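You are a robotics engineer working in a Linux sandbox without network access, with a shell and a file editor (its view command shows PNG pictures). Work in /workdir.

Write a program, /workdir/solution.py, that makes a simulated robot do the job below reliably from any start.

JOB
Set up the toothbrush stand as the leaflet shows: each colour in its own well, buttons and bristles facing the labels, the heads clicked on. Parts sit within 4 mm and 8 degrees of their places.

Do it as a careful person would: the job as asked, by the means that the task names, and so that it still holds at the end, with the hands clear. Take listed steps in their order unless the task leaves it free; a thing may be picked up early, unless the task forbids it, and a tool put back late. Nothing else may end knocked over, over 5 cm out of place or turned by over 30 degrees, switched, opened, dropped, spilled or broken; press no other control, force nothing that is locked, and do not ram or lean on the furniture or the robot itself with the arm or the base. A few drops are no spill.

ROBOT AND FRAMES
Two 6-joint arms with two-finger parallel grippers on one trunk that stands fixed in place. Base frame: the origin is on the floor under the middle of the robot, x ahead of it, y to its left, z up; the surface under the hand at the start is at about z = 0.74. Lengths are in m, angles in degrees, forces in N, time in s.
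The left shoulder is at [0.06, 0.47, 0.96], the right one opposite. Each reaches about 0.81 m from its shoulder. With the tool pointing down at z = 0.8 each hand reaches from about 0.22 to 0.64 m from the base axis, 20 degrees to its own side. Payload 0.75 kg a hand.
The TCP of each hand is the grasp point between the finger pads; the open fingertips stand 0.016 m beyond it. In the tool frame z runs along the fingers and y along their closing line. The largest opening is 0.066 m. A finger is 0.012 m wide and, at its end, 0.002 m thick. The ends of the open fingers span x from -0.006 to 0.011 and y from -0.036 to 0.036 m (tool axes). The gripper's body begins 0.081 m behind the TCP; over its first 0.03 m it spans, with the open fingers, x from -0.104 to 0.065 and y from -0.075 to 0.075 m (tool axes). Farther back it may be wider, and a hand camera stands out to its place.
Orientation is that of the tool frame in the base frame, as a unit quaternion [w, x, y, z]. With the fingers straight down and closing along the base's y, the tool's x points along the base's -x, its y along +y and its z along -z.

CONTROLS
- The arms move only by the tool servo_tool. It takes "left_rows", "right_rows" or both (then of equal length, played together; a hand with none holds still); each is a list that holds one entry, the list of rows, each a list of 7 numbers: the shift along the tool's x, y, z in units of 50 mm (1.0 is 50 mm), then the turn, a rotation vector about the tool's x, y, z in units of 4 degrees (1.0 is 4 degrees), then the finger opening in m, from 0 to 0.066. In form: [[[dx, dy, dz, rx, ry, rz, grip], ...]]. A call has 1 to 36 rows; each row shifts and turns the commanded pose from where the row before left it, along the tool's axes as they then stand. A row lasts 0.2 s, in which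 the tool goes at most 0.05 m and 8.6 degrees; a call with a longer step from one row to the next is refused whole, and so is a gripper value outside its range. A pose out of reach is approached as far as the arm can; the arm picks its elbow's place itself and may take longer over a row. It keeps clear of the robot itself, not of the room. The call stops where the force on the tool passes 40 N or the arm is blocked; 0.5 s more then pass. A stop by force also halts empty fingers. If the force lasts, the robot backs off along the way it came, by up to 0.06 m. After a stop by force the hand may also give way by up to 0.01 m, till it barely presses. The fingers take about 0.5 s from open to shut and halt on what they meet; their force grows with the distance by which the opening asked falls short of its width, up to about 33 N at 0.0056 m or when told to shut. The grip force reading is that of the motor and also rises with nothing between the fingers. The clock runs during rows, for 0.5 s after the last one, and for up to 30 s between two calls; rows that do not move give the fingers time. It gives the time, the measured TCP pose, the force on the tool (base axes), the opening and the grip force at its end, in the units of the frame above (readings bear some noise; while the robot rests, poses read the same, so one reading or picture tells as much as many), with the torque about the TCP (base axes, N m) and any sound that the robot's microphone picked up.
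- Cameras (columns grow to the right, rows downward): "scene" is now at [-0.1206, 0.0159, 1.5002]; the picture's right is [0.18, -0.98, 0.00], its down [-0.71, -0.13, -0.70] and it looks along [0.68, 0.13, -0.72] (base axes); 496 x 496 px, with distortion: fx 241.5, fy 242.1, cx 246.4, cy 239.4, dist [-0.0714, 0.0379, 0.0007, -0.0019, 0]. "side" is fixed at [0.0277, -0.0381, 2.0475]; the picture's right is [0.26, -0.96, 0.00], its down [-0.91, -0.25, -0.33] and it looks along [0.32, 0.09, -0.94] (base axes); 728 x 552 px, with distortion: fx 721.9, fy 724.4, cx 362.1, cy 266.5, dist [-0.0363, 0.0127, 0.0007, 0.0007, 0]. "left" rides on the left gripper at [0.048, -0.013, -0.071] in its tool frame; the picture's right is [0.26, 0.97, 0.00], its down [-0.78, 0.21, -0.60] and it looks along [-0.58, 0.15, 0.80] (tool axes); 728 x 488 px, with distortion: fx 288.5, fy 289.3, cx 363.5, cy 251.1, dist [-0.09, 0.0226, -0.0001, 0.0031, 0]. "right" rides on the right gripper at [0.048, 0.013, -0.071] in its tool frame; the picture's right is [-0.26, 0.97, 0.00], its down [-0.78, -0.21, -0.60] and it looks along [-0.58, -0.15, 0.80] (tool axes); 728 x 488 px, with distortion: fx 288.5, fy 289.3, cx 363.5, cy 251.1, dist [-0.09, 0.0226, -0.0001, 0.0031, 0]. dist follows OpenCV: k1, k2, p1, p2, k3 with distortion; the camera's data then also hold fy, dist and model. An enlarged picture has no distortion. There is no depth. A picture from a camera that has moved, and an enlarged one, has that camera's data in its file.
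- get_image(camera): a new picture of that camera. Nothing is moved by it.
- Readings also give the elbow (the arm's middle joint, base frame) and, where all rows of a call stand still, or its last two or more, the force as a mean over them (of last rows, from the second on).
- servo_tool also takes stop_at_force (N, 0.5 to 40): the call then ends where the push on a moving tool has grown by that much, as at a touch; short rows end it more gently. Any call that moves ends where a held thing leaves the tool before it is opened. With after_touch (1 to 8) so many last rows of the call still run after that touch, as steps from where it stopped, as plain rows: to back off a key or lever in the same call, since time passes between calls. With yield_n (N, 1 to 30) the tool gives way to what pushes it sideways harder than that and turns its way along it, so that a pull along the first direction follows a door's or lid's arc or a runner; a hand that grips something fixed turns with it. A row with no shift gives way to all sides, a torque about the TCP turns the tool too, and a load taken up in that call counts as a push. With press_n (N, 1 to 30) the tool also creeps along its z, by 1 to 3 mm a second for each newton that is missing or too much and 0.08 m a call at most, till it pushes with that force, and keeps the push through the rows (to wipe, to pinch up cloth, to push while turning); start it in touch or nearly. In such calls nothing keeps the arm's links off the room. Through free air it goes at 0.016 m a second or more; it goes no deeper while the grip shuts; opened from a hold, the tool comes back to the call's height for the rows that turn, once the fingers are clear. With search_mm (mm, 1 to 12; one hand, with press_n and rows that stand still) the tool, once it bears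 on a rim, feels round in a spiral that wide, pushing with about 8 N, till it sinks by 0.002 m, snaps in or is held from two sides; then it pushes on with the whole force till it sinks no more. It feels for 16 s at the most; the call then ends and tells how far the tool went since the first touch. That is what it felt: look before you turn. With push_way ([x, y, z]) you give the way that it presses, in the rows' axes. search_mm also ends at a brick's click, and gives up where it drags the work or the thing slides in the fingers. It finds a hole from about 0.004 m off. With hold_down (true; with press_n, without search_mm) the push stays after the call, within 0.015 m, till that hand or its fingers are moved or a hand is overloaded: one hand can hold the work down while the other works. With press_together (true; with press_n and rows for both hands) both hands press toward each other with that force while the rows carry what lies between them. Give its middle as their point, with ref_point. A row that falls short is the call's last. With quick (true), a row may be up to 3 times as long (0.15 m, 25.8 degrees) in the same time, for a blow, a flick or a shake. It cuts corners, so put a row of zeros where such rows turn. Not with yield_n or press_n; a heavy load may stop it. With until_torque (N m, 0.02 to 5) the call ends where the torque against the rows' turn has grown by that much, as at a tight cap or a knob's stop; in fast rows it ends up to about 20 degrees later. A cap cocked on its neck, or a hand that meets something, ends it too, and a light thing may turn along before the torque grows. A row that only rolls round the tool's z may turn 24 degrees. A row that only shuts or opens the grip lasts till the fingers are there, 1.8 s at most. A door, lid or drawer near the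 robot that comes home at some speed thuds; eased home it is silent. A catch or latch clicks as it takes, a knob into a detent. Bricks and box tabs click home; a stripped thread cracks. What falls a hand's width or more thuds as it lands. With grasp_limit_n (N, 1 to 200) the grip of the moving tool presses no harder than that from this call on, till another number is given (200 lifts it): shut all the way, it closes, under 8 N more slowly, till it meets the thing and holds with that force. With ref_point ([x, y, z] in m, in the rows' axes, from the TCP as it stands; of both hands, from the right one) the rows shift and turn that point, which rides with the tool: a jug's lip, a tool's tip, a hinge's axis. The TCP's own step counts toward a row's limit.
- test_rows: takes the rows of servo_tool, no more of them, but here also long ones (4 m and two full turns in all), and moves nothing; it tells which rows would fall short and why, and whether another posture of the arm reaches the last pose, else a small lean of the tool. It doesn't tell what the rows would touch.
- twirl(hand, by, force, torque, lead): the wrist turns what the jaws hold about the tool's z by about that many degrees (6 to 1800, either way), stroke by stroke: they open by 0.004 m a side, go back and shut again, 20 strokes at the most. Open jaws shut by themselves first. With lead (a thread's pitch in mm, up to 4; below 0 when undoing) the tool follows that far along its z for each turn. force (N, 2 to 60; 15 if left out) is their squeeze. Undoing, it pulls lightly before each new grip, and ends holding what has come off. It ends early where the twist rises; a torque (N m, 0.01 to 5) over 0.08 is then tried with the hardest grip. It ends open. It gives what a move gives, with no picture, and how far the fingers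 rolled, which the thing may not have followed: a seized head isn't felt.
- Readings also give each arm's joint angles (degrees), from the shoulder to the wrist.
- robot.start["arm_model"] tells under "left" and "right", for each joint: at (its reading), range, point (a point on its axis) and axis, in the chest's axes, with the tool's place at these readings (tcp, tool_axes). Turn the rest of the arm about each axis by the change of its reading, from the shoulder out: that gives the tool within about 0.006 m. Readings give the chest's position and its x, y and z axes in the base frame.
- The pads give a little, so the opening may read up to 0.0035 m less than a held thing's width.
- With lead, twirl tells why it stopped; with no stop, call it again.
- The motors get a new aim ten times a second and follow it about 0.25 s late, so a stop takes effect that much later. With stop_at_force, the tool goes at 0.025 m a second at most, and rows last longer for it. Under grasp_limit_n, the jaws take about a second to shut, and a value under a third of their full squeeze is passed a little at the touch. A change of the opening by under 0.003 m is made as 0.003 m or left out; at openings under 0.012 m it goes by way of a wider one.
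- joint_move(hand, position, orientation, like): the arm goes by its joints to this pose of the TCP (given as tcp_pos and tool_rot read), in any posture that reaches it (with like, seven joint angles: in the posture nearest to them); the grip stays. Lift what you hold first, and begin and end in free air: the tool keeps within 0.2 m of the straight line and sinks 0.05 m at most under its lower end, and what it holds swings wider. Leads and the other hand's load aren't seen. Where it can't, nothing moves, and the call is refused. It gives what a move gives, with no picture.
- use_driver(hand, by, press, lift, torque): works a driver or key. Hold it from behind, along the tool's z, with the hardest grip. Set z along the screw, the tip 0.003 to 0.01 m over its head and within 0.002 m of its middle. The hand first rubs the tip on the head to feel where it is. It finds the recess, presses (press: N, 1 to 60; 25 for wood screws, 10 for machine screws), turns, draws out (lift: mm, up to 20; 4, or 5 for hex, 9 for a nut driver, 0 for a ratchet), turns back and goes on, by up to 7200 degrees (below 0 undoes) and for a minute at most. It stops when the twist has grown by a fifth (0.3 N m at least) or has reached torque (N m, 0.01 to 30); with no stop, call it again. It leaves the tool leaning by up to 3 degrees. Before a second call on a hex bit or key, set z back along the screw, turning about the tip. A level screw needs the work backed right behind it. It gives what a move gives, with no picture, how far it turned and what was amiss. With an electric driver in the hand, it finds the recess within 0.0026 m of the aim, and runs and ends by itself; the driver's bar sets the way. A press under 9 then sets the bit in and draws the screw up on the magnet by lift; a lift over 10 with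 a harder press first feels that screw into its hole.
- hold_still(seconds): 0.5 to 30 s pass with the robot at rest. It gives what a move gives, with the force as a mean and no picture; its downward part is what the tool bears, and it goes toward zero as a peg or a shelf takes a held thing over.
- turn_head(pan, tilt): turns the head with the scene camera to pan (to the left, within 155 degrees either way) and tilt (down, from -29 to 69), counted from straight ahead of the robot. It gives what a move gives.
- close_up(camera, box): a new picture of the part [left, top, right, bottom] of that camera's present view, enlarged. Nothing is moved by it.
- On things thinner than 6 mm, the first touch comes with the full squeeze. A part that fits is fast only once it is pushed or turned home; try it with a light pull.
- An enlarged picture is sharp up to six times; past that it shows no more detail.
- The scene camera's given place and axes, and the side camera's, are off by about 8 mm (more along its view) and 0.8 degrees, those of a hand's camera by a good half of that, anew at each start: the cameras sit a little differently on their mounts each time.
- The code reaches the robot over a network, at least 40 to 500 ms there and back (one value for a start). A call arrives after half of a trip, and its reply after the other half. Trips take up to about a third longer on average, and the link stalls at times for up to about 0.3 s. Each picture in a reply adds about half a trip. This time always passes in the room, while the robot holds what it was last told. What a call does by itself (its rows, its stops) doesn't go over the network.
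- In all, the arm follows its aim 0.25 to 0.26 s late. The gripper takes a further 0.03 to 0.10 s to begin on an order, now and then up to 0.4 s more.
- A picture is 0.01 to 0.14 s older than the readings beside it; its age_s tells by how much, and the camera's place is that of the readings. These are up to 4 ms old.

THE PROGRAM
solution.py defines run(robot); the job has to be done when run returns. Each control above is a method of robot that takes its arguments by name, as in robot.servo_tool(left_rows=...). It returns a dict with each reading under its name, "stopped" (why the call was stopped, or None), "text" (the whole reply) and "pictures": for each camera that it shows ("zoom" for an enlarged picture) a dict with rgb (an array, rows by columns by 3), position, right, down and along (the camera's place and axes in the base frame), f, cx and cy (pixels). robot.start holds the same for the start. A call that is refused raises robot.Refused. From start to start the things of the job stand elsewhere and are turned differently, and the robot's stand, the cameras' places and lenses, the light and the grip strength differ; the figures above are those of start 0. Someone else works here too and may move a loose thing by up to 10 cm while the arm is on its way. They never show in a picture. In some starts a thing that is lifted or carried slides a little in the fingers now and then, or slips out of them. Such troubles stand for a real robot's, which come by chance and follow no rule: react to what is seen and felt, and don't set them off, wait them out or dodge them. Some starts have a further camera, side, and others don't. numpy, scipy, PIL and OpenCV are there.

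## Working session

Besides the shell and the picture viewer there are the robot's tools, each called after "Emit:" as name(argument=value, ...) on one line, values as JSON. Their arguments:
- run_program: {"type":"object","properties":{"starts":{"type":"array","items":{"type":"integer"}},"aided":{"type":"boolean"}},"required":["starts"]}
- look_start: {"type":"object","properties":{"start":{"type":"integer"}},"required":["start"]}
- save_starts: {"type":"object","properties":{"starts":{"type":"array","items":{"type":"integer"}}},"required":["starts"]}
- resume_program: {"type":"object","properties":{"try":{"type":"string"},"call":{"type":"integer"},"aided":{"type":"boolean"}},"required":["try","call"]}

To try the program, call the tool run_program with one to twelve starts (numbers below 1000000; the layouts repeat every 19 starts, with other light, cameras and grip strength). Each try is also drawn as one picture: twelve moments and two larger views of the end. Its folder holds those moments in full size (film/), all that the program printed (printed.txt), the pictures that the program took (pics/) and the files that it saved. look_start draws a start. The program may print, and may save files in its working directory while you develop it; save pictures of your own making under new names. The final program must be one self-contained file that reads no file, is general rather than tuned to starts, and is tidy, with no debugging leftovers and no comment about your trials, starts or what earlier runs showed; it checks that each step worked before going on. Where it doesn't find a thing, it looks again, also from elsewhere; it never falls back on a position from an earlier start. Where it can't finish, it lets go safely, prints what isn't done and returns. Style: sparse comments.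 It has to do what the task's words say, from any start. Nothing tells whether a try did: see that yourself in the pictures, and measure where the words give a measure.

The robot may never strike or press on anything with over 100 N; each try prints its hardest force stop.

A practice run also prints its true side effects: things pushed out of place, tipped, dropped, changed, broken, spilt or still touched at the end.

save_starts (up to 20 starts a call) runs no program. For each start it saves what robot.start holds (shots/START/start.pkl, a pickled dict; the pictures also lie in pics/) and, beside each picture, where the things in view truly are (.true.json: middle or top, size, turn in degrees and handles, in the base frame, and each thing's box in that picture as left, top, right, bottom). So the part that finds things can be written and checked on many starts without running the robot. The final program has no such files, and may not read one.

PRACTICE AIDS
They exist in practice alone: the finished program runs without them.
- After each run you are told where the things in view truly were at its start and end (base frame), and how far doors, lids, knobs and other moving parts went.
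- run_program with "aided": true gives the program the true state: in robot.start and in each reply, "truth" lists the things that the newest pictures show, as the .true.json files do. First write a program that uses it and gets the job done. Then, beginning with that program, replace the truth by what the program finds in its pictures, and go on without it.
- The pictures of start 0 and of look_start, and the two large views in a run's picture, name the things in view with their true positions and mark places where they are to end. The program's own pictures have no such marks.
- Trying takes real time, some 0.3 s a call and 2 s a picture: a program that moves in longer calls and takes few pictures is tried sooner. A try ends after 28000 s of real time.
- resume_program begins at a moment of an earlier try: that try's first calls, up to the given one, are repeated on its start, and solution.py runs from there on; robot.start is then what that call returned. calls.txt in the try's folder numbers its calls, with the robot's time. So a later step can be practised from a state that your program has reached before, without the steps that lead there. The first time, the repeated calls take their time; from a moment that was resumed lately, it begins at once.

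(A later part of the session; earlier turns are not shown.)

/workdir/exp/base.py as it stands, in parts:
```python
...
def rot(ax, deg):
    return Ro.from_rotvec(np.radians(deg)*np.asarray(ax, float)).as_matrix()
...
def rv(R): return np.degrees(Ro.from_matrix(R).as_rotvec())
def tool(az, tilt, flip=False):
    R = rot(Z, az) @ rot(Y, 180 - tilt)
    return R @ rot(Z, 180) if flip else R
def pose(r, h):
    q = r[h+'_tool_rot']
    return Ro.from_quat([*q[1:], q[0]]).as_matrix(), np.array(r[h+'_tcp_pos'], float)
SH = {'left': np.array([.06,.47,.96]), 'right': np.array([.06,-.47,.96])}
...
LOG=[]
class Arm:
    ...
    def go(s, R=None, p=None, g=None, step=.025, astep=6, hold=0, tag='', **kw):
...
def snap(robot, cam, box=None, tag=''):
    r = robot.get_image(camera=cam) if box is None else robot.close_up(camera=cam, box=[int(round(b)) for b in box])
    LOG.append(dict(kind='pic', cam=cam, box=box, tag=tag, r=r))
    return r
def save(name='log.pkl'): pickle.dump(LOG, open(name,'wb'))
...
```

```bash
cd /workdir; cat > mont.py <<'EOF'
import sys
from PIL import Image, ImageDraw
out, cols, w = sys.argv[1], int(sys.argv[2]), int(sys.argv[3]); fs=sys.argv[4:]
ims=[]
for f in fs:
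    m=Image.open(f).convert('RGB'); s=min(w/m.width, w*.8/m.height); m=m.resize((int(m.width*s),int(m.height*s)),Image.LANCZOS)
    ImageDraw.Draw(m).text((3,3),f.split('/')[-1],fill='red'); ims.append(m)
h=max(m.height for m in ims)
W=Image.new('RGB',(cols*w,h*((len(ims)+cols-1)//cols)))
for i,m in enumerate(ims): W.paste(m,((i%cols)*w,(i//cols)*h))
W.save(out)
EOF
cd runs/003_start0/pics; python3 /workdir/mont.py /workdir/pics/m.png 3 660 035_right.png 036_left.png 038_zoom.png 039_zoom.png 041_left.png 042_right.png 044_left.png 048_right.png; cd /workdir; python3 -c "
import pickle
L=pickle.load(open('runs/003_start0/log.pkl','rb'))
print([l for l in L if l['kind']=='move'][-1]['r']['text'])
print([l for l in L if l['kind']=='move'][3]['r']['text'])
print(L[-1]['r'].keys())"
```

```text
time_s: 37.8
left_tcp_pos: [0.3506, 0.1208, 1.0262]
left_tool_rot: [0.343, 0.388, 0.84, -0.161]
left_force: [1.2, -2.6, -4.3]
left_torque: [-0.21, -0.2, -0.03]
left_gripper_width: 0.066
left_gripper_force: 0.1
left_joint angles: [50.4, -5.6, 0.0, 114.2, -0.6, 26.9, 1.1]
left_elbow: [0.0789, 0.4471, 1.264]
right_tcp_pos: [0.2954, -0.2049, 0.898]
right_tool_rot: [0.474, -0.362, 0.766, 0.241]
right_force: [1.4, 3.2, 10.1]
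right_torque: [-0.17, 0.52, -0.28]
right_gripper_width: 0.066
right_gripper_force: 0.1
right_joint angles: [44.4, -0.5, 0.0, 157.2, 169.2, 41.3, -173.7]
right_elbow: [0.1011, -0.4303, 1.26]
right hand out of reach, approached as far as the arm can: row 8 (row 8: joint 6 at its end (1 is at the shoulder); short by 0.012 m and 1.0 degrees)
right joints allow a turn about the tool's z of: [350.0, 0.0]
chest position: [0.0002, 0.0001, 0.9602]
chest axes: [[1.0, 0.0, 0.0], [0.0, 1.0, 0.0], [0.0, 0.0, 1.0]]
head pan, tilt: [10.4, 45.9]
time_s: 4.5
left_tcp_pos: [0.3705, 0.0479, 1.0608]
left_tool_rot: [-0.003, -0.001, 1.0, 0.002]
left_force: [-10.4, 12.3, -5.1]
left_torque: [-0.23, -0.23, 0.08]
left_gripper_width: 0.066
left_gripper_force: 0.0
left_joint angles: [53.6, 46.1, 0.0, 17.2, 0.2, 117.1, 53.7]
left_elbow: [0.213, 0.2631, 1.1249]
left hand out of reach, approached as far as the arm can: row 2 (row 2: the arm is stretched; short by 0.009 m and 0.0 degrees)
right_tcp_pos: [0.4334, -0.3066, 0.9944]
right_tool_rot: [-0.005, -0.001, 1.0, -0.001]
right_force: [-1.8, -0.7, -1.9]
right_torque: [0.0, -0.2, 0.0]
right_gripper_width: 0.066
right_gripper_force: 0.1
right_joint angles: [23.5, 10.6, 0.0, 88.9, 0.2, 81.1, 23.4]
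right_elbow: [0.1641, -0.425, 1.2441]
left joints allow a turn about the tool's z of: [220.0, -120.0]
chest position: [0.0002, 0.0001, 0.9602]
chest axes: [[1.0, 0.0, 0.0], [0.0, 1.0, 0.0], [0.0, 0.0, 1.0]]
head pan, tilt: [10.4, 45.9]
dict_keys(['stopped', 'text', 'taken', 'truth', 'pictures'])
```

View /workdir/pics/m.png

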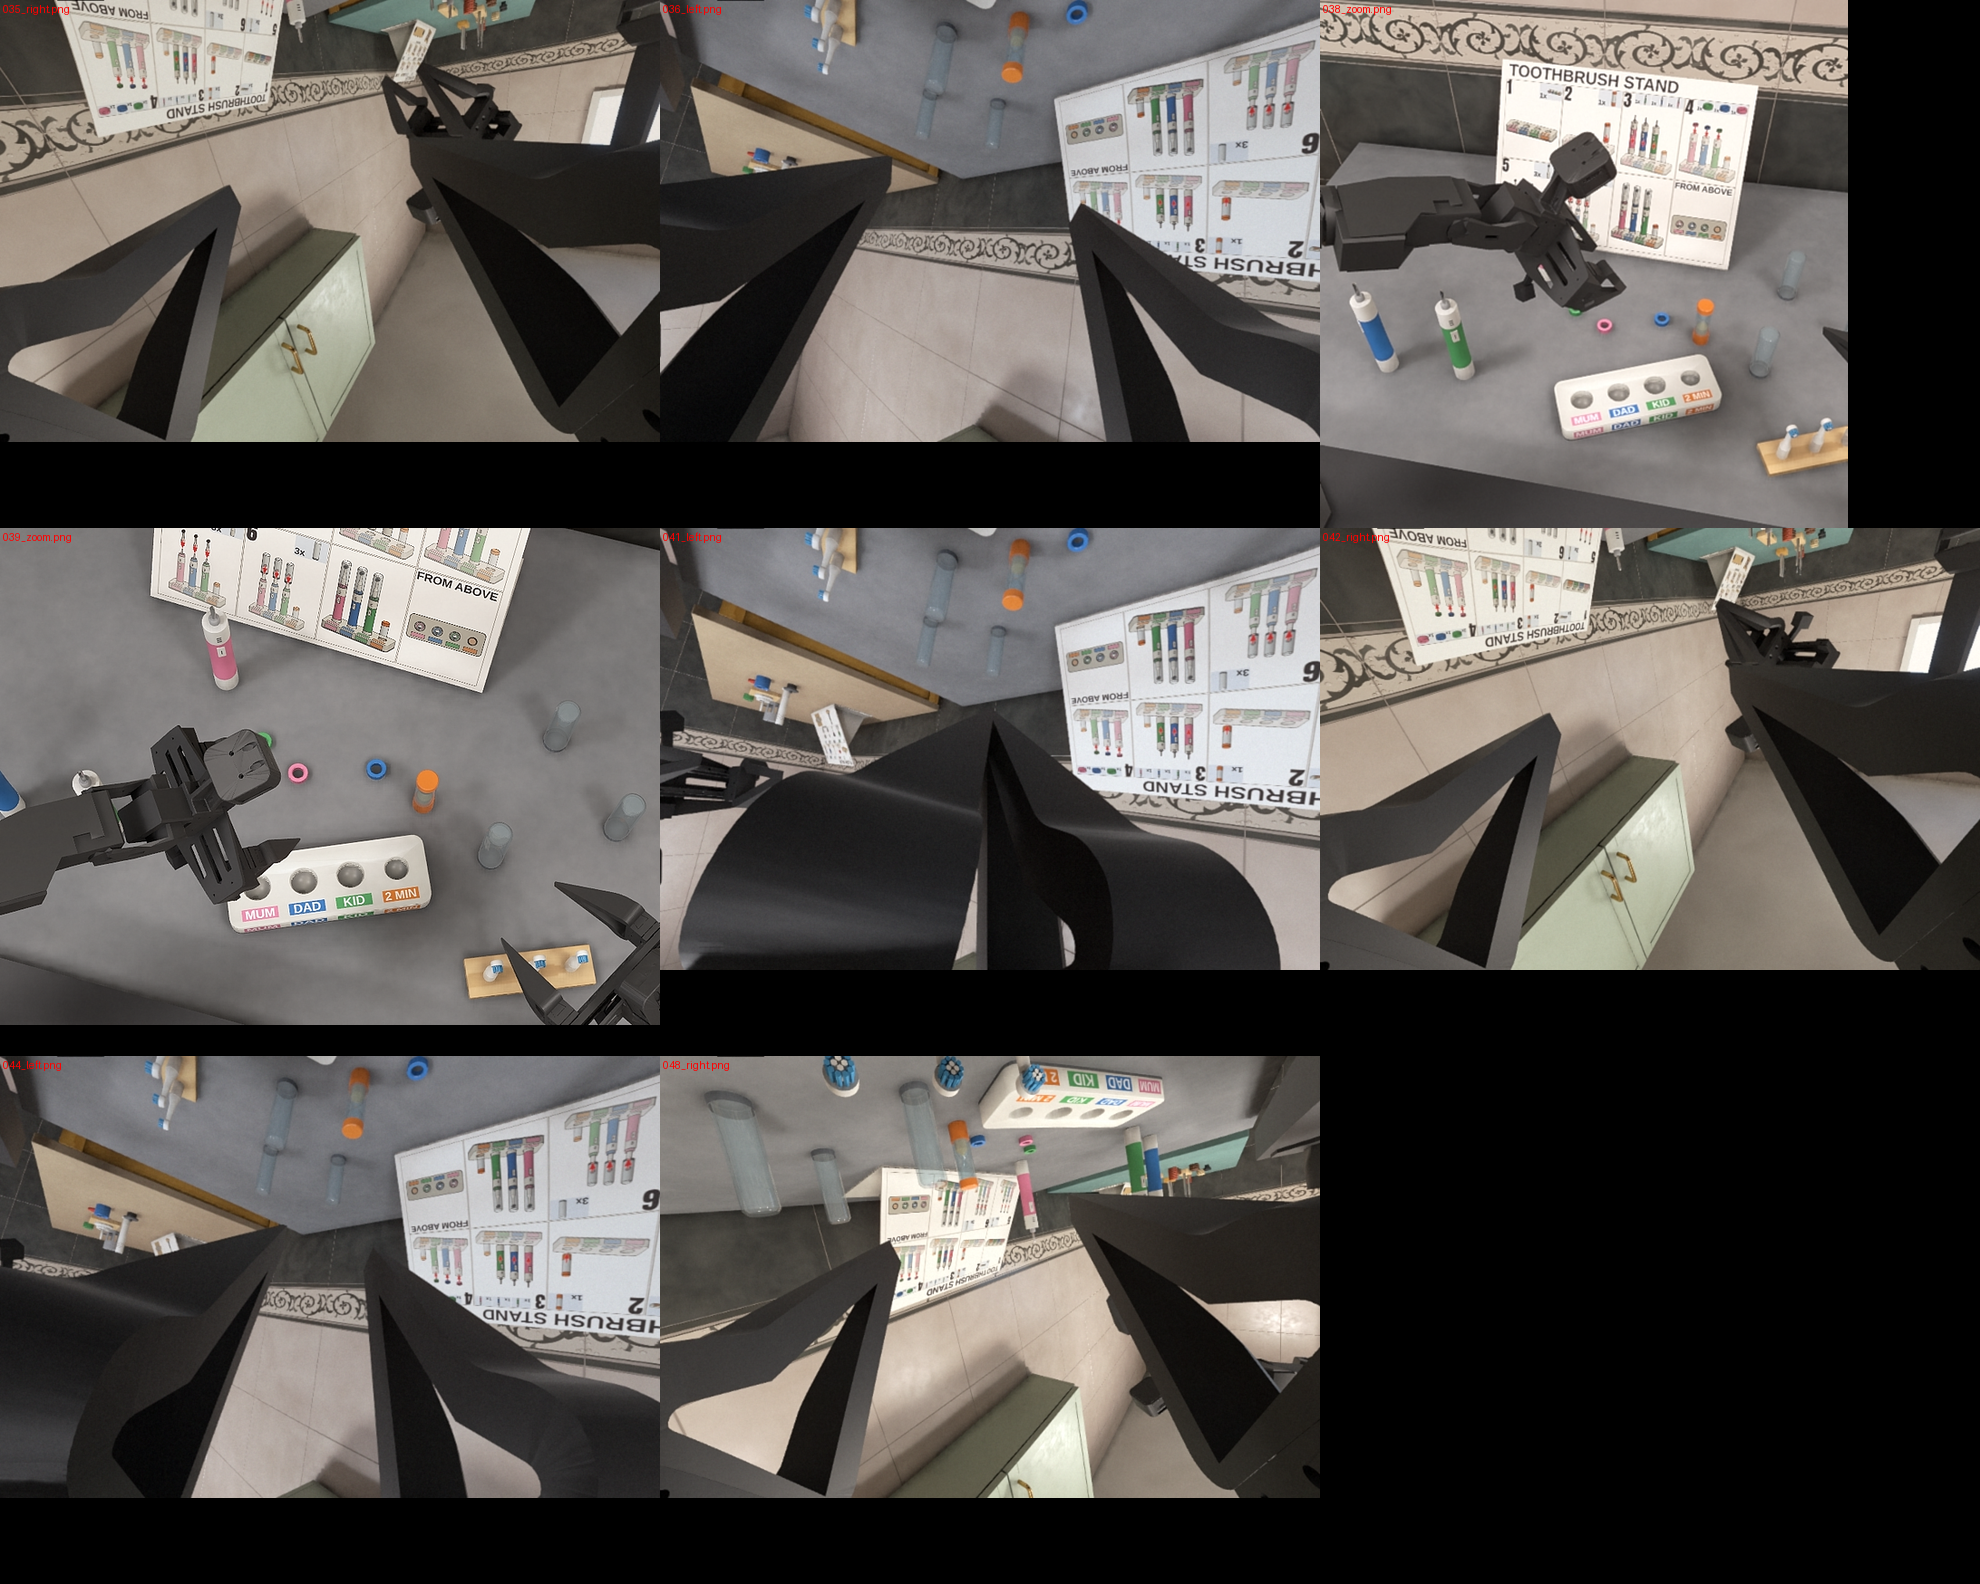

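```bash
cd /workdir; cat >> exp/base.py <<'EOF'

L1, L2, L3, OFF = np.hypot(.3,.06), .3, .1997, np.degrees(np.arctan2(.06,.3))
def fk(h, q):
    """q: waist(az), shoulder, elbow, roll, pitch, twist in right-handed convention"""
    R = rot(Z,q[0])@rot(Y,q[1]); p = SH[h] + R@np.array([.06,0,.3])
    R = R@rot(Y,q[2]); p = p + R[:,2]*L2
    R = R@rot(Z,q[3])@rot(Y,q[4])@rot(Z,q[5])
    return R, p+R[:,2]*L3
def ik(h, R, p):
    w = np.asarray(p)-R[:,2]*L3-SH[h]; r=np.hypot(w[0],w[1]); D=np.hypot(r,w[2])
    c=(D*D-L1*L1-L2*L2)/(2*L1*L2)
    if abs(c)>1: return None
    e=np.arccos(c); a=np.arctan2(r,w[2])-np.arctan2(L2*np.sin(e),L1+L2*c)
    q=[np.degrees(np.arctan2(w[1],w[0])), np.degrees(a)-OFF, np.degrees(e)+OFF]
    M=(rot(Z,q[0])@rot(Y,q[1]+q[2])).T@R
    return np.array(q+[np.degrees(np.arctan2(M[1,2],M[0,2])), np.degrees(np.arccos(np.clip(M[2,2],-1,1))), np.degrees(np.arctan2(M[2,1],-M[2,0]))])
def joints(r,h):
    q=np.array(r[h+'_joint angles'])[[0,1,3,4,5,6]]
    return q*[-1,1,1,-1,1,-1] if h=='left' else q
def jgo(s, q, g=None, hold=0, tag='', speed=1., quiet=False, **kw):
    q0=ik(s.h,s.R,s.p); q=np.array(q,float)
    R,p=fk(s.h,q)
    n=int(max(1,np.ceil(np.linalg.norm(p-s.p)/.03/speed),np.ceil(np.abs(q-q0).max()/5/speed),np.ceil(np.linalg.norm(rv(R@s.R.T))/5/speed)))
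    rows=[]
    for i in range(1,n+1): rows+=s.rows(*fk(s.h,q0+(q-q0)*i/n),g,step=.045,astep=8)
    rows+=[[0.]*6+[s.g]]*hold
    for i in range(0,len(rows),36): r=s.robot.servo_tool(**{s.h+'_rows':[rows[i:i+36]]},**kw)
    s.r=r; Rm,pm=pose(r,s.h)
    if not quiet: print(tag,s.h,r['time_s'],'q',np.round(q,1),'dq',np.round(joints(r,s.h)-q,2),'mm',np.round((pm-p)*1e3,1),r[s.h+'_force'],r['stopped'], 'reach!' if 'out of reach' in r['text'] else '')
    LOG.append(dict(kind='move',h=s.h,R=s.R,p=s.p,q=q,tag=tag,r=r))
    return r
Arm.jgo=jgo
def pgo(s,R,p,**kw):
    q=ik(s.h,R,p); assert q is not None and q[2]>16 and q[4]>10 and q[4]<124, (q,p)
    return s.jgo(q,**kw)
Arm.pgo=pgo
def project(c,P):
    d=np.atleast_2d(P)-c['position']; x=d@c['right']/(d@c['along']); y=d@c['down']/(d@c['along'])
    if 'dist' in c:
        k1,k2,p1,p2,k3=c['dist']; r2=x*x+y*y; k=1+k1*r2+k2*r2*r2
        x,y=x*k+2*p1*x*y+p2*(r2+2*x*x), y*k+p1*(r2+2*y*y)+2*p2*x*y
    return np.c_[c['f']*x+c['cx'], c.get('fy',c['f'])*y+c['cy']]
def zoom_at(robot,cam,c,P,w,tag=''):
    u,v=project(c,P)[0]; H,W=c['rgb'].shape[:2]; hh=w*H/W
    u=np.clip(u,w/2,W-w/2); v=np.clip(v,hh/2,H-hh/2)
    return snap(robot,cam,[u-w/2,v-hh/2,u+w/2,v+hh/2],tag)
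EOF
cat > c2.py <<'EOF'
exec(open('exp/base.py').read())
L=pickle.load(open('runs/003_start0/log.pkl','rb'))
for l in [l for l in L if l['kind']=='move'][::4]:
    h=l['h']; q=joints(l['r'],h); R,p=pose(l['r'],h); Rf,pf=fk(h,q)
    print(h,q,(pf-p)*1e3,rv(Rf@R.T),ik(h,R,p)-q)
EOF
python3 c2.py
cat > exp/e2.py <<'EOF'
def run(robot):
    L, Rr = Arm(robot,'left'), Arm(robot,'right')
    q0=ik('left',tool(-40,35),[.46,.15,1.05])
    L.go(p=L.p+[0,0,.06]); L.jgo(q0,tag='base')
    for j in range(6):
        e=np.eye(6)[j]
        for d in (3,3.2,3.4,3.4,3.0,2.6,2.2,1.8,1.4,-2,0):
            L.jgo(q0+e*d,tag=f'j{j}')
    for k in range(3): L.jgo(q0,hold=10,tag='creep')
    for az,tl,p in [(-40,35,[.46,.15,.98]),(-40,35,[.36,.25,1.05]),(-20,10,[.45,.3,1.0]),(-40,60,[.55,.0,1.08]),(-70,45,[.45,.1,1.05]),(-10,45,[.45,.1,1.05])]:
        q=ik('left',tool(az,tl),p)
        L.jgo(q+2,tag='pre'); L.jgo(q,tag='neg'); L.jgo(q-2,tag='pre'); L.jgo(q,tag='pos')
    save()
EOF
cat exp/base.py exp/e2.py > solution.py
```

```text
left [-55.4  37.2  34.1  -0.1 109.1 -55.4] [ 0.031  -0.2838 -0.5279] [ 0.0463  0.0759 -0.0323] [ 0.0011 -0.162   0.1857  0.0381 -0.1049 -0.0188]
left [-56.1  37.2  37.   -0.2 107.9 -56. ] [-0.1112 -0.2069 -0.1977] [ 0.0306  0.0718 -0.0427] [ 0.0072 -0.1159  0.1669  0.0434 -0.1165 -0.0234]
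left [-56.3  36.7  37.7  -0.2 107.7 -56.1] [-0.3229 -1.0537 -0.2136] [-0.0817  0.0693 -0.1408] [ 0.057  -0.2167  0.3451  0.1048 -0.0991 -0.0555]
left [-55.6  36.6  35.3  -0.2 108.7 -55.7] [ 0.5447 -0.2632 -0.2133] [-0.0699  0.0367  0.0373] [-0.0611 -0.1422  0.2126  0.0734 -0.0334 -0.0009]
left [-55.3  38.2  31.1  -0.2 111.1 -55.3] [-0.2133 -0.3361  0.1009] [-0.1215  0.0378 -0.0709] [ 0.0022  0.041  -0.0541  0.1068  0.0914 -0.0312]
left [-55.3  40.7  24.9  -0.2 114.8 -55.3] [-0.1208 -0.561  -0.2484] [-0.1191  0.0339 -0.1974] [ 0.0101 -0.0058 -0.0409  0.1037  0.1249 -0.1447]
left [-54.8  39.   31.6  -0.1 111.7 -54.7] [-0.2667 -0.1388 -0.1059] [-0.0106  0.0311 -0.1345] [ 0.0229  0.023  -0.064   0.0291  0.0315 -0.1021]
right [  48.6  -17.1  142.8  156.9   28.1 -162. ] [0.4127 0.479  0.3819] [-0.0304  0.002  -0.1055] [-0.101  -0.0478  0.1535 -0.3158  0.1897  0.2386]
right [  44.4   -0.5  157.2  169.2   41.3 -173.7] [0.4545 0.433  0.3965] [ 0.0218 -0.1009  0.075 ] [ 0.0518 -0.024   0.1075  0.137  -0.0037  0.0018]
```

Emit:
run_program(starts=[0,7])

```text
start 0: the program ran to its end; ended at 99 s after 95 calls; force stops 0; side effects: none; picture: runs/004_start0/film.png
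truly, at the start (base frame, m): toothbrush stand middle [0.361, 0.069, 0.753], turned -67.0 degrees; pink brush handle middle [0.576, 0.253, 0.831], turned -60.0 degrees; pink ring middle [0.482, 0.138, 0.744], turned -134.0 degrees; brush hood middle [0.602, -0.142, 0.785], turned -1.0 degrees; blue brush handle middle [0.357, 0.442, 0.831], turned -138.0 degrees; blue ring middle [0.511, 0.052, 0.744], turned 4.0 degrees; brush hood middle [0.443, -0.1, 0.785], turned -41.0 degrees; green brush handle middle [0.364, 0.325, 0.831], turned -55.0 degrees; green ring middle [0.508, 0.189, 0.744], turned -84.0 degrees; brush hood middle [0.513, -0.231, 0.785], turned -9.0 degrees; sand timer middle [0.486, -0.011, 0.781], turned 127.0 degrees; brush head middle [0.308, -0.129, 0.786], turned -68.0 degrees; brush head middle [0.325, -0.171, 0.786], turned -68.0 degrees; brush head middle [0.341, -0.213, 0.786], turned -68.0 degrees; peg block middle [0.326, -0.171, 0.75], turned -68.0 degrees; toothbrush stand leaflet middle [0.744, 0.161, 0.873], turned -93.0 degrees
truly, at the end (base frame, m): toothbrush stand middle [0.361, 0.069, 0.753], turned -67.0 degrees; pink brush handle middle [0.576, 0.253, 0.831], turned -60.0 degrees; pink ring middle [0.482, 0.138, 0.744], turned -134.0 degrees; brush hood middle [0.602, -0.142, 0.785], turned -1.0 degrees; blue brush handle middle [0.357, 0.442, 0.831], turned -138.0 degrees; blue ring middle [0.511, 0.052, 0.744], turned 4.0 degrees; brush hood middle [0.443, -0.1, 0.785], turned -41.0 degrees; green brush handle middle [0.364, 0.325, 0.831], turned -55.0 degrees; green ring middle [0.508, 0.189, 0.744], turned -84.0 degrees; brush hood middle [0.513, -0.231, 0.785], turned -9.0 degrees; sand timer middle [0.486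, -0.011, 0.781], turned 127.0 degrees; brush head middle [0.308, -0.129, 0.786], turned -68.0 degrees; brush head middle [0.325, -0.171, 0.786], turned -68.0 degrees; brush head middle [0.341, -0.213, 0.786], turned -68.0 degrees; peg block middle [0.326, -0.171, 0.75], turned -68.0 degrees; toothbrush stand leaflet middle [0.744, 0.161, 0.873], turned -93.0 degrees
6.6 -20.4 116.   -6.3  43.6   5.5] dq [ 0.59  0.24  0.77 -0.66  0.59  0.83] mm [-1.5  4.  -8.6] [1.2, -0.6, -6.7] None 
pos left 73.6 q [-34.6 -18.4 118.   -4.3  45.6   7.5] dq [ 0.29 -1.16 -0.33 -0.96  0.09  0.63] mm [-1.1  0.5  9.6] [-0.3, -1.0, 4.5] None 
pre left 75.8 q [-21.9   8.9  95.4   2.7  71.7  -2.1] dq [ 0.27 -0.92  0.77 -1.12 -0.27  0.86] mm [-3.8 -0.1  3. ] [-12.1, 4.5, -3.5] None 
neg left 76.7 q [-23.9   6.9  93.4   0.7  69.7  -4.1] dq [ 0.57  1.08  0.67 -0.62  0.33  0.76] mm [ -3.    3.4 -11.7] [-0.2, -0.5, -6.7] None 
pre left 77.7 q [-25.9   4.9  91.4  -1.3  67.7  -6.1] dq [ 0.87  1.18  0.37 -0.82  0.63  1.06] mm [ -0.7   4.  -11.4] [0.8, 1.0, -6.9] None 
pos left 78.7 q [-23.9   6.9  93.4   0.7  69.7  -4.1] dq [ 0.37 -0.82 -0.43 -1.02  0.03  0.36] mm [ 0.3 -1.2  8.4] [0.7, -0.7, 5.2] None 
pre left 81.5 q [-43.1  33.2  61.9  11.1  31.3  -8.5] dq [ 0.31 -0.77  0.46 -0.86  0.9   0.68] mm [-1.9  4.6  2.9] [-15.2, 14.4, -2.7] None 
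neg left 82.4 q [-45.1  31.2  59.9   9.1  29.3 -10.5] dq [0.11 1.33 0.46 0.14 0.8  0.08] mm [  0.9   0.9 -21. ] [0.6, -1.2, -5.2] None 
pre left 83.4 q [-47.1  29.2  57.9   7.1  27.3 -12.5] dq [ 0.31  1.03  1.36 -0.06  0.    0.38] mm [  2.9   2.3 -23.1] [5.5, -5.5, -3.3] None 
pos left 84.3 q [-45.1  31.2  59.9   9.1  29.3 -10.5] dq [ 0.01 -0.87 -0.14 -0.46  0.    0.18] mm [-2.   1.  11.4] [1.6, -2.0, 4.7] None 
pre left 87.5 q [-32.8  13.8  89.8 -32.2  48.6  53.6] dq [-0.02  1.07 -0.18 -0.33 -0.25 -0.05] mm [ 1.6 -2.  -7.7] [13.1, -10.2, -0.2] None 
neg left 88.5 q [-34.8  11.8  87.8 -34.2  46.6  51.6] dq [ 0.38  1.07  0.62 -0.43  0.65  0.65] mm [ -0.7   2.6 -14.9] [0.1, 1.7, -6.5] None 
pre left 89.5 q [-36.8   9.8  85.8 -36.2  44.6  49.6] dq [ 0.58  1.17  0.62 -0.63  0.65  0.55] mm [  1.2   2.5 -15.9] [1.5, 0.3, -6.1] None 
pos left 90.4 q [-34.8  11.8  87.8 -34.2  46.6  51.6] dq [ 0.08 -0.53 -0.98 -0.43  0.55 -0.25] mm [ 0.1 -1.1 11.6] [-0.3, -1.5, 5.1] None 
pre left 95.6 q [-52.   15.9  86.8  40.3  54.4 -58.1] dq [ 0.31 -0.93  0.31 -0.61 -0.31  0.27] mm [-0.3  2.4  5.8] [-4.9, 8.1, -0.9] None 
neg left 96.6 q [-54.   13.9  84.8  38.3  52.4 -60.1] dq [ 0.21  1.07  0.41 -0.11  0.49  0.27] mm [  0.5   3.  -13.2] [-1.0, 1.6, -6.6] None 
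pre left 97.5 q [-56.   11.9  82.8  36.3  50.4 -62.1] dq [ 0.21  1.17  0.21 -0.31  0.69  0.47] mm [  1.1   1.7 -14.2] [0.6, 0.2, -5.9] None 
pos left 98.5 q [-54.   13.9  84.8  38.3  52.4 -60.1] dq [-0.19 -0.73 -0.19 -0.81 -0.11  0.07] mm [-3.  -1.5  7.5] [2.6, -3.6, 3.6] None

start 7: the program ran to its end; ended at 112 s after 95 calls; force stops 0; side effects: none; picture: runs/004_start7/film.png
truly, at the start (base frame, m): toothbrush stand middle [0.583, 0.146, 0.753], turned -83.0 degrees; pink brush handle middle [0.402, 0.27, 0.831], turned -44.0 degrees; pink ring middle [0.421, 0.355, 0.744], turned -169.0 degrees; brush hood middle [0.277, -0.145, 0.785], turned 135.0 degrees; blue brush handle middle [0.531, 0.386, 0.831], turned -82.0 degrees; blue ring middle [0.512, 0.323, 0.744], turned 116.0 degrees; brush hood middle [0.474, 0.08, 0.785], turned -162.0 degrees; green brush handle middle [0.484, 0.259, 0.831], turned -86.0 degrees; green ring middle [0.486, 0.133, 0.744], turned 62.0 degrees; brush hood middle [0.493, -0.013, 0.785], turned 107.0 degrees; sand timer middle [0.4, 0.138, 0.781], turned 91.0 degrees; brush head middle [0.46, -0.11, 0.786], turned -92.0 degrees; brush head middle [0.459, -0.155, 0.786], turned -92.0 degrees; brush head middle [0.457, -0.2, 0.786], turned -92.0 degrees; peg block middle [0.46, -0.155, 0.75], turned -92.0 degrees
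truly, at the end (base frame, m): toothbrush stand middle [0.583, 0.146, 0.753], turned -83.0 degrees; pink brush handle middle [0.402, 0.27, 0.831], turned -44.0 degrees; pink ring middle [0.421, 0.355, 0.744], turned -169.0 degrees; brush hood middle [0.277, -0.145, 0.785], turned 135.0 degrees; blue brush handle middle [0.531, 0.386, 0.831], turned -82.0 degrees; blue ring middle [0.512, 0.323, 0.744], turned 116.0 degrees; brush hood middle [0.474, 0.08, 0.785], turned -162.0 degrees; green brush handle middle [0.484, 0.259, 0.831], turned -86.0 degrees; green ring middle [0.486, 0.133, 0.744], turned 62.0 degrees; brush hood middle [0.493, -0.013, 0.785], turned 107.0 degrees; sand timer middle [0.4, 0.138, 0.781], turned 91.0 degrees; brush head middle [0.46, -0.11, 0.786], turned -92.0 degrees; brush head middle [0.459, -0.155, 0.786], turned -92.0 degrees; brush head middle [0.457, -0.2, 0.786], turned -92.0 degrees; peg block middle [0.46, -0.155, 0.75], turned -92.0 degrees; toothbrush stand leaflet middle [0.753, 0.125, 0.873], turned -90.0 degrees
.6 -20.4 116.   -6.3  43.6   5.5] dq [-0.21  0.44  0.67  0.14  0.29  0.03] mm [-2.4  0.6 -9.1] [0.8, -0.9, -5.7] None 
pos left 84.3 q [-34.6 -18.4 118.   -4.3  45.6   7.5] dq [-0.31 -0.76 -0.23 -0.46 -0.51  0.13] mm [-1.1 -2.8  7.7] [0.4, -1.6, 4.7] None 
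pre left 86.7 q [-21.9   8.9  95.4   2.7  71.7  -2.1] dq [ 0.17 -0.72  0.97 -0.62 -0.77  0.76] mm [-2.9 -0.1  0.6] [-12.6, 5.4, -4.3] None 
neg left 87.8 q [-23.9   6.9  93.4   0.7  69.7  -4.1] dq [ 0.17  1.18  0.87 -0.22 -0.07  0.56] mm [ -2.8   2.  -13.5] [0.4, 0.3, -6.2] None 
pre left 88.9 q [-25.9   4.9  91.4  -1.3  67.7  -6.1] dq [ 0.17  1.28  0.47 -0.22  0.53  0.46] mm [ -2.1   1.7 -13. ] [1.0, -0.2, -6.2] None 
pos left 90.0 q [-23.9   6.9  93.4   0.7  69.7  -4.1] dq [-0.03 -0.82  0.17 -0.62 -0.67  0.06] mm [-0.5 -2.5  5.2] [0.7, -0.1, 5.0] None 
pre left 92.9 q [-43.1  33.2  61.9  11.1  31.3  -8.5] dq [ 0.11 -0.47  0.66 -0.56  0.5   0.38] mm [-1.9  3.1 -0.5] [-14.5, 14.8, -2.6] None 
neg left 94.0 q [-45.1  31.2  59.9   9.1  29.3 -10.5] dq [ 0.31  1.83  0.26 -0.66  0.6   1.08] mm [  3.3   1.2 -24.9] [-1.3, 2.1, -6.3] None 
pre left 95.1 q [-47.1  29.2  57.9   7.1  27.3 -12.5] dq [0.01 2.03 0.36 0.34 0.5  0.08] mm [  3.2  -2.  -27.4] [0.3, -0.6, -5.7] None 
pos left 96.2 q [-45.1  31.2  59.9   9.1  29.3 -10.5] dq [ 0.11 -0.07 -0.44 -0.96  0.2   0.78] mm [-0.7 -0.5  4.2] [5.0, -4.7, 3.0] None 
pre left 99.6 q [-32.8  13.8  89.8 -32.2  48.6  53.6] dq [-0.02  1.47 -0.58  0.07  0.05  0.05] mm [ 2.  -1.8 -9.5] [13.1, -10.0, -0.3] None 
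neg left 100.7 q [-34.8  11.8  87.8 -34.2  46.6  51.6] dq [ 0.38  1.47  0.02 -0.03  0.95  0.35] mm [  0.9   2.1 -15.2] [0.3, 0.3, -6.0] None 
pre left 101.8 q [-36.8   9.8  85.8 -36.2  44.6  49.6] dq [0.18 1.67 0.32 0.07 0.35 0.45] mm [  2.1   0.2 -18.2] [0.9, -0.4, -6.8] None 
pos left 102.9 q [-34.8  11.8  87.8 -34.2  46.6  51.6] dq [-0.12 -0.43 -1.08  0.07  0.45 -0.45] mm [-0.3 -2.1 11.2] [0.4, -0.7, 4.0] None 
pre left 108.2 q [-52.   15.9  86.8  40.3  54.4 -58.1] dq [ 0.11 -0.63  0.51 -0.41 -0.11  0.27] mm [-1.5  2.5  2.3] [-7.3, 10.6, -0.9] None 
neg left 109.4 q [-54.   13.9  84.8  38.3  52.4 -60.1] dq [-0.09  1.37  0.41  0.19  0.49  0.07] mm [ -0.    1.1 -15.2] [-0.9, 0.3, -6.9] None 
pre left 110.5 q [-56.   11.9  82.8  36.3  50.4 -62.1] dq [ 0.11  1.27  0.61 -0.01  0.39  0.17] mm [  0.7   1.7 -16.5] [1.3, -2.0, -5.8] None 
pos left 111.8 q [-54.   13.9  84.8  38.3  52.4 -60.1] dq [-0.19 -0.83  0.21 -0.01 -0.11 -0.13] mm [-2.7 -0.   6.6] [-0.7, 2.2, 1.5] None
```

```bash
cd /workdir; head -75 runs/004_start0/printed.txt | cut -c1-150 | sed 's/left//; s/None//'
```

```text
  t 1.2 cmd [0.3505 0.0475 1.0164] err mm [-0.1  0.8  3.6] deg [-0.46 -0.23  0.12] F [-14.3, 19.4, -8.4] w 0.066 0.1  []
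base  4.2 q [-38.3   7.7  89.1  -1.3  48.2   2.3] dq [-0.03  0.96 -0.17 -0.47  0.29  0.1 ] mm [-0.1 -1.6 -8. ] [13.0, -11.0, 4.6]  
j0  4.9 q [-35.3   7.7  89.1  -1.3  48.2   2.3] dq [-0.03  0.86  0.03 -0.57  0.09  0.2 ] mm [-0.3 -1.7 -8.3] [7.5, -5.9, -0.5]  
j0  5.7 q [-35.1   7.7  89.1  -1.3  48.2   2.3] dq [ 0.17  0.86  0.03 -0.67  0.09  0.5 ] mm [ 0.5 -0.7 -8.2] [5.9, -5.6, -0.4]  
j0  6.5 q [-34.9   7.7  89.1  -1.3  48.2   2.3] dq [ 0.07  0.86  0.03 -0.67  0.19  0.3 ] mm [-0.6 -0.9 -8.3] [2.6, -2.7, -4.2]  
j0  7.5 q [-34.9   7.7  89.1  -1.3  48.2   2.3] dq [ 0.07  0.86  0.03 -0.67  0.19  0.3 ] mm [-0.5 -0.8 -8. ] [3.1, -0.9, -4.0]  
j0  8.2 q [-35.3   7.7  89.1  -1.3  48.2   2.3] dq [ 0.27  0.86  0.03 -0.47  0.49  0.1 ] mm [ 0.4  1.4 -8.3] [1.1, 1.6, -5.7]  
j0  9.0 q [-35.7   7.7  89.1  -1.3  48.2   2.3] dq [ 0.37  0.76  0.03 -0.47  0.19  0.1 ] mm [ 1.1  1.2 -7.5] [5.4, -2.8, -3.5]  
j0  9.8 q [-36.1   7.7  89.1  -1.3  48.2   2.3] dq [ 0.27  0.76  0.03 -0.37  0.59 -0.1 ] mm [ 0.1  1.5 -8.2] [-0.6, 0.2, -5.8]  
j0  10.5 q [-36.5   7.7  89.1  -1.3  48.2   2.3] dq [ 0.27  0.76  0.03 -0.37  0.29  0.1 ] mm [ 0.6  1.3 -7.5] [7.7, -5.2, 1.1]  
j0  11.3 q [-36.9   7.7  89.1  -1.3  48.2   2.3] dq [ 0.37  0.76  0.03 -0.77  0.29  0.3 ] mm [ 0.6  1.4 -7.1] [6.8, -4.9, -0.5]  
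j0  12.3 q [-40.3   7.7  89.1  -1.3  48.2   2.3] dq [ 0.27  0.66  0.03 -0.37  0.09  0.1 ] mm [ 0.9  1.4 -6.1] [8.8, -6.7, 0.9]  
j0  13.0 q [-38.3   7.7  89.1  -1.3  48.2   2.3] dq [-0.03  0.66  0.03 -0.37  0.09  0.3 ] mm [-0.5 -1.1 -6. ] [3.8, -3.4, -2.8]  
j1  13.8 q [-38.3  10.7  89.1  -1.3  48.2   2.3] dq [ 0.07 -1.04  0.03 -0.57  0.39  0.3 ] mm [-2.4  1.2  9. ] [-4.4, 3.1, 0.2]  
j1  14.6 q [-38.3  10.9  89.1  -1.3  48.2   2.3] dq [ 0.07 -1.04  0.03 -0.57  0.09  0.3 ] mm [-1.7  0.7  9.6] [0.0, -1.1, 5.3]  
j1  15.3 q [-38.3  11.1  89.1  -1.3  48.2   2.3] dq [ 0.07 -0.94  0.03 -0.57  0.39  0.3 ] mm [-2.4  1.2  8.3] [-5.6, 3.3, -0.4]  
j1  16.1 q [-38.3  11.1  89.1  -1.3  48.2   2.3] dq [ 0.07 -0.94  0.03 -0.57  0.39  0.3 ] mm [-2.4  1.2  8.2] [-5.7, 3.7, 0.3]  
j1  16.9 q [-38.3  10.7  89.1  -1.3  48.2   2.3] dq [ 0.07 -0.54  0.03 -0.77  0.59  0.4 ] mm [-2.6  0.7  3.8] [-2.8, 0.2, 1.4]  
j1  17.7 q [-38.3  10.3  89.1  -1.3  48.2   2.3] dq [ 0.07 -0.14 -0.07 -0.67  0.69  0.3 ] mm [-2.2  0.9  0.3] [-8.7, 7.8, -6.2]  
j1  18.5 q [-38.3   9.9  89.1  -1.3  48.2   2.3] dq [ 0.17  0.26 -0.07 -0.67  0.59  0.4 ] mm [-1.4  0.4 -2.9] [-1.8, 2.0, -3.3]  
j1  19.2 q [-38.3   9.5  89.1  -1.3  48.2   2.3] dq [ 0.17  0.66 -0.07 -0.67  0.59  0.4 ] mm [-1.1  0.1 -6.2] [0.5, -0.8, -3.1]  
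j1  20.0 q [-38.3   9.1  89.1  -1.3  48.2   2.3] dq [ 0.17  1.06 -0.17 -0.57  0.29  0.4 ] mm [ 0.1 -0.7 -9.1] [5.9, -3.4, -2.3]  
j1  21.0 q [-38.3   5.7  89.1  -1.3  48.2   2.3] dq [ 0.27  1.26 -0.07 -0.87  0.29  0.5 ] mm [  1.1  -0.8 -10.6] [5.1, -5.8, -2.5]  
j1  21.7 q [-38.3   7.7  89.1  -1.3  48.2   2.3] dq [ 0.27 -0.74 -0.17 -0.87  0.29  0.6 ] mm [-1.4  1.5  7.3] [-4.8, 2.8, -0.8]  
j2  22.5 q [-38.3   7.7  92.1  -1.3  48.2   2.3] dq [ 0.27 -0.74 -0.57 -0.87  0.29  0.6 ] mm [-0.1  0.7  9.3] [1.2, -1.3, 4.6]  
j2  23.3 q [-38.3   7.7  92.3  -1.3  48.2   2.3] dq [ 0.27 -0.74 -0.27 -0.77  0.29  0.6 ] mm [-0.4  0.9  7.9] [3.2, -2.5, 5.7]  
j2  24.1 q [-38.3   7.7  92.5  -1.3  48.2   2.3] dq [ 0.27 -0.74 -0.17 -0.77  0.09  0.6 ] mm [-0.1  0.7  7.4] [4.2, -2.1, 5.8]  
j2  24.8 q [-38.3   7.7  92.5  -1.3  48.2   2.3] dq [ 0.27 -0.64 -0.17 -0.77 -0.01  0.6 ] mm [-0.3  0.8  6.9] [2.7, -1.5, 5.8]  
j2  25.6 q [-38.3   7.7  92.1  -1.3  48.2   2.3] dq [ 0.27 -0.64  0.23 -0.77  0.19  0.6 ] mm [-1.9  2.2  3.6] [-7.3, 7.1, -3.8]  
j2  26.4 q [-38.3   7.7  91.7  -1.3  48.2   2.3] dq [ 0.27 -0.64  0.43 -0.77  0.19  0.6 ] mm [-2.5  2.8  2.2] [-10.3, 8.8, -5.4]  
j2  27.1 q [-38.3   7.7  91.3  -1.3  48.2   2.3] dq [ 0.27 -0.64  0.33 -0.77  0.39  0.6 ] mm [-2.7  2.6  2.6] [-7.1, 6.3, -2.6]  
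j2  27.9 q [-38.3   7.7  90.9  -1.3  48.2   2.3] dq [ 0.27 -0.64  0.33 -0.77  0.49  0.6 ] mm [-2.6  2.7  2.8] [-10.7, 8.8, -4.5]  
j2  28.8 q [-38.3   7.7  90.5  -1.3  48.2   2.3] dq [ 0.27 -0.64  0.53 -0.67 -0.11  0.6 ] mm [-1.7  2.4  2.3] [-1.8, 2.8, -1.0]  
j2  29.6 q [-38.3   7.7  87.1  -1.3  48.2   2.3] dq [ 0.27 -0.64  0.63 -0.57  0.29  0.5 ] mm [-3.2  3.3  0.8] [-10.6, 6.8, -6.6]  
j2  30.4 q [-38.3   7.7  89.1  -1.3  48.2   2.3] dq [ 0.27 -0.64 -0.67 -0.57  0.39  0.5 ] mm [0.2 0.6 9.7] [2.4, -1.6, 4.8]  
j3  31.2 q [-38.3   7.7  89.1   1.7  48.2   2.3] dq [ 0.17 -0.64 -0.37 -0.37  0.39  0.  ] mm [-0.6  0.9  7.7] [2.8, -1.3, 6.1]  
j3  32.0 q [-38.3   7.7  89.1   1.9  48.2   2.3] dq [ 0.07 -0.64 -0.27 -0.37  0.29  0.  ] mm [-0.9  0.6  7. ] [3.4, -2.6, 6.4]  
j3  32.7 q [-38.3   7.7  89.1   2.1  48.2   2.3] dq [ 0.07 -0.64 -0.17 -0.67  0.29  0.  ] mm [-1.3  0.2  6.5] [2.7, -3.8, 5.7]  
j3  33.5 q [-38.3   7.7  89.1   2.1  48.2   2.3] dq [ 0.17 -0.64 -0.17 -0.67  0.29  0.  ] mm [-1.4  0.6  6. ] [2.7, -3.4, 5.7]  
j3  34.3 q [-38.3   7.7  89.1   1.7  48.2   2.3] dq [ 0.17 -0.54 -0.17 -0.27  0.29  0.  ] mm [-0.8  1.5  5.9] [3.1, -2.7, 4.3]  
j3  35.1 q [-38.3   7.7  89.1   1.3  48.2   2.3] dq [ 0.17 -0.54 -0.07 -0.47  0.29  0.  ] mm [-1.2  1.1  5.7] [-0.6, -0.8, 1.5]  
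j3  35.8 q [-38.3   7.7  89.1   0.9  48.2   2.3] dq [ 0.17 -0.54 -0.07 -0.07  0.29  0.  ] mm [-0.6  1.9  5.6] [-1.5, 2.8, 1.2]  
j3  36.6 q [-38.3   7.7  89.1   0.5  48.2   2.3] dq [ 0.17 -0.54 -0.07 -0.37  0.29  0.1 ] mm [-1.2  1.2  4.9] [-2.2, 1.4, 0.4]  
j3  37.5 q [-38.3   7.7  89.1   0.1  48.2   2.3] dq [ 0.17 -0.54  0.13 -0.37 -0.01  0.1 ] mm [-1.   1.3  4.2] [3.9, -4.8, 5.6]  
j3  38.2 q [-38.3   7.7  89.1  -3.3  48.2   2.3] dq [ 0.17 -0.54  0.13 -0.57  0.09  0.6 ] mm [-1.6  1.1  4.1] [-3.4, 1.7, -1.1]  
j3  39.0 q [-38.3   7.7  89.1  -1.3  48.2   2.3] dq [ 0.17 -0.54  0.13 -1.07  0.09  0.6 ] mm [-2.1  0.2  4.2] [0.4, 0.1, 1.9]  
j4  39.8 q [-38.3   7.7  89.1  -1.3  51.2   2.3] dq [ 0.17 -0.54  0.13 -0.77 -0.01  0.5 ] mm [-1.5  0.3  4.4] [-2.4, 2.3, -0.6]  
j4  40.5 q [-38.3   7.7  89.1  -1.3  51.4   2.3] dq [ 0.17 -0.54  0.13 -0.77 -0.21  0.5 ] mm [-1.1  0.1  4.5] [0.8, -1.1, 2.6]  
j4  41.3 q [-38.3   7.7  89.1  -1.3  51.6   2.3] dq [ 0.17 -0.54  0.13 -0.77 -0.31  0.5 ] mm [-0.8 -0.1  4.6] [0.6, -1.9, 1.4]  
j4  42.1 q [-38.3   7.7  89.1  -1.3  51.6   2.3] dq [ 0.17 -0.54  0.13 -0.77 -0.31  0.5 ] mm [-0.6  0.3  4.4] [-0.2, -0.5, 0.6]  
j4  42.9 q [-38.3   7.7  89.1  -1.3  51.2   2.3] dq [ 0.17 -0.54  0.13 -0.77  0.19  0.5 ] mm [-1.9  1.2  3.4] [-6.7, 4.3, -3.2]  
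j4  43.6 q [-38.3   7.7  89.1  -1.3  50.8   2.3] dq [ 0.17 -0.54  0.13 -0.77  0.49  0.5 ] mm [-2.5  1.7  2.8] [-2.4, 2.0, 1.1]  
j4  44.4 q [-38.3   7.7  89.1  -1.3  50.4   2.3] dq [ 0.17 -0.54  0.03 -0.37  0.59  0.5 ] mm [-2.   2.7  2.9] [-4.8, 3.8, -0.8]  
j4  45.2 q [-38.3   7.7  89.1  -1.3  50.    2.3] dq [ 0.17 -0.54  0.03 -0.57  0.39  0.5 ] mm [-1.5  1.8  3.6] [-2.3, 1.5, 0.1]  
j4  46.0 q [-38.3   7.7  89.1  -1.3  49.6   2.3] dq [ 0.17 -0.54  0.03 -0.57  0.69  0.5 ] mm [-2.3  2.2  3. ] [-4.8, 4.7, -0.8]  
j4  46.7 q [-38.3   7.7  89.1  -1.3  46.2   2.3] dq [ 0.27 -0.44  0.03 -0.57  0.59  0.2 ] mm [-1.8  2.3  3. ] [0.3, -0.1, 2.3]  
j4  47.5 q [-38.3   7.7  89.1  -1.3  48.2   2.3] dq [ 0.17 -0.44  0.03 -0.47 -0.11  0.2 ] mm [-0.5  1.1  4.3] [-2.8, 2.5, -0.5]  
j5  48.3 q [-38.3   7.7  89.1  -1.3  48.2   5.3] dq [ 0.17 -0.44  0.03 -0.47  0.39  0.2 ] mm [-1.2  2.   3.5] [-5.3, 3.8, -2.3]  
j5  49.1 q [-38.3   7.7  89.1  -1.3  48.2   5.5] dq [ 0.17 -0.44  0.03 -0.47  0.39  0.  ] mm [-1.2  2.   3.6] [-5.5, 4.3, -2.4]  
j5  49.8 q [-38.3   7.7  89.1  -1.3  48.2   5.7] dq [ 0.17 -0.44  0.03 -0.47  0.39 -0.2 ] mm [-1.1  1.9  3.7] [-5.3, 3.2, -1.8]  
j5  50.6 q [-38.3   7.7  89.1  -1.3  48.2   5.7] dq [ 0.17 -0.44  0.03 -0.47  0.39 -0.2 ] mm [-1.1  1.9  3.7] [-4.4, 3.3, -2.2]  
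j5  51.4 q [-38.3   7.7  89.1  -1.3  48.2   5.3] dq [ 0.17 -0.44 -0.07 -0.47  0.39  0.2 ] mm [-1.   1.9  3.8] [-4.4, 4.1, -1.7]  
j5  52.2 q [-38.3   7.7  89.1  -1.3  48.2   4.9] dq [ 0.17 -0.44 -0.07 -0.77  0.39  0.7 ] mm [-1.6  1.1  3.6] [-6.3, 4.1, -3.6]  
j5  53.0 q [-38.3   7.7  89.1  -1.3  48.2   4.5] dq [ 0.27 -0.44 -0.07 -0.77  0.39  0.8 ] mm [-1.6  1.   3.6] [-0.5, 0.4, 2.0]  
j5  53.7 q [-38.3   7.7  89.1  -1.3  48.2   4.1] dq [ 0.27 -0.44 -0.07 -0.77  0.39  0.9 ] mm [-1.6  1.1  3.5] [-0.9, -0.4, 1.7]  
j5  54.6 q [-38.3   7.7  89.1  -1.3  48.2   3.7] dq [ 0.27 -0.44 -0.07 -0.77  0.39  0.9 ] mm [-1.6  1.1  3.4] [-1.9, 2.0, 0.0]  
j5  55.4 q [-38.3   7.7  89.1  -1.3  48.2   0.3] dq [ 0.27 -0.44 -0.07 -0.37  0.39  0.6 ] mm [-0.9  2.2  3.3] [1.5, 0.4, 3.1]  
j5  56.1 q [-38.3   7.7  89.1  -1.3  48.2   2.3] dq [ 0.27 -0.44 -0.07 -0.57  0.29  0.3 ] mm [-1.1  1.5  3.5] [1.6, -2.5, 3.0]  
creep  58.9 q [-38.3   7.7  89.1  -1.3  48.2   2.3] dq [ 0.27 -0.44  0.03 -0.77  0.29  0.5 ] mm [-1.2  1.4  3.2] [1.5, -1.3, 2.5]  
creep  61.7 q [-38.3   7.7  89.1  -1.3  48.2   2.3] dq [ 0.27 -0.44  0.03 -0.77  0.29  0.5 ] mm [-1.2  1.4  2.9] [0.9, -1.9, 2.1]  
creep  64.5 q [-38.3   7.7  89.1  -1.3  48.2   2.3] dq [ 0.27 -0.34  0.13 -0.77  0.19  0.5 ] mm [-1.2  1.5  2.6] [-0.1, -1.2, 1.1]  
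pre  65.8 q [-36.3  12.7 100.7   0.3  37.6   4.8] dq [ 0.17 -1.15  0.08 -1.    0.04  0.7 ] mm [-1.1 -0.5  9.2] [2.3, -1.7, 5.7]  
neg  66.9 q [-38.3  10.7  98.7  -1.7  35.6   2.8] dq [ 0.57  0.85  0.48 -1.    0.64  1.1 ] mm [ -1.4   4.5 -11.2] [1.0, -0.2, -5.4]  
pre  67.9 q [-40.3   8.7  96.7  -3.7  33.6   0.8] dq [ 0.57  1.15  0.68 -1.    0.14  1.3 ] mm [ -0.3   4.  -15.7] [0.6, -0.4, -6.2]  
pos  68.9 q [-38.3  10.7  98.7  -1.7  35.6   2.8] dq [ 0.17 -0.85 -0.22 -1.2  -0.16  0.5 ] mm [ 0.2 -1.3  9.6] [0.9, -1.7, 3.4]  
```

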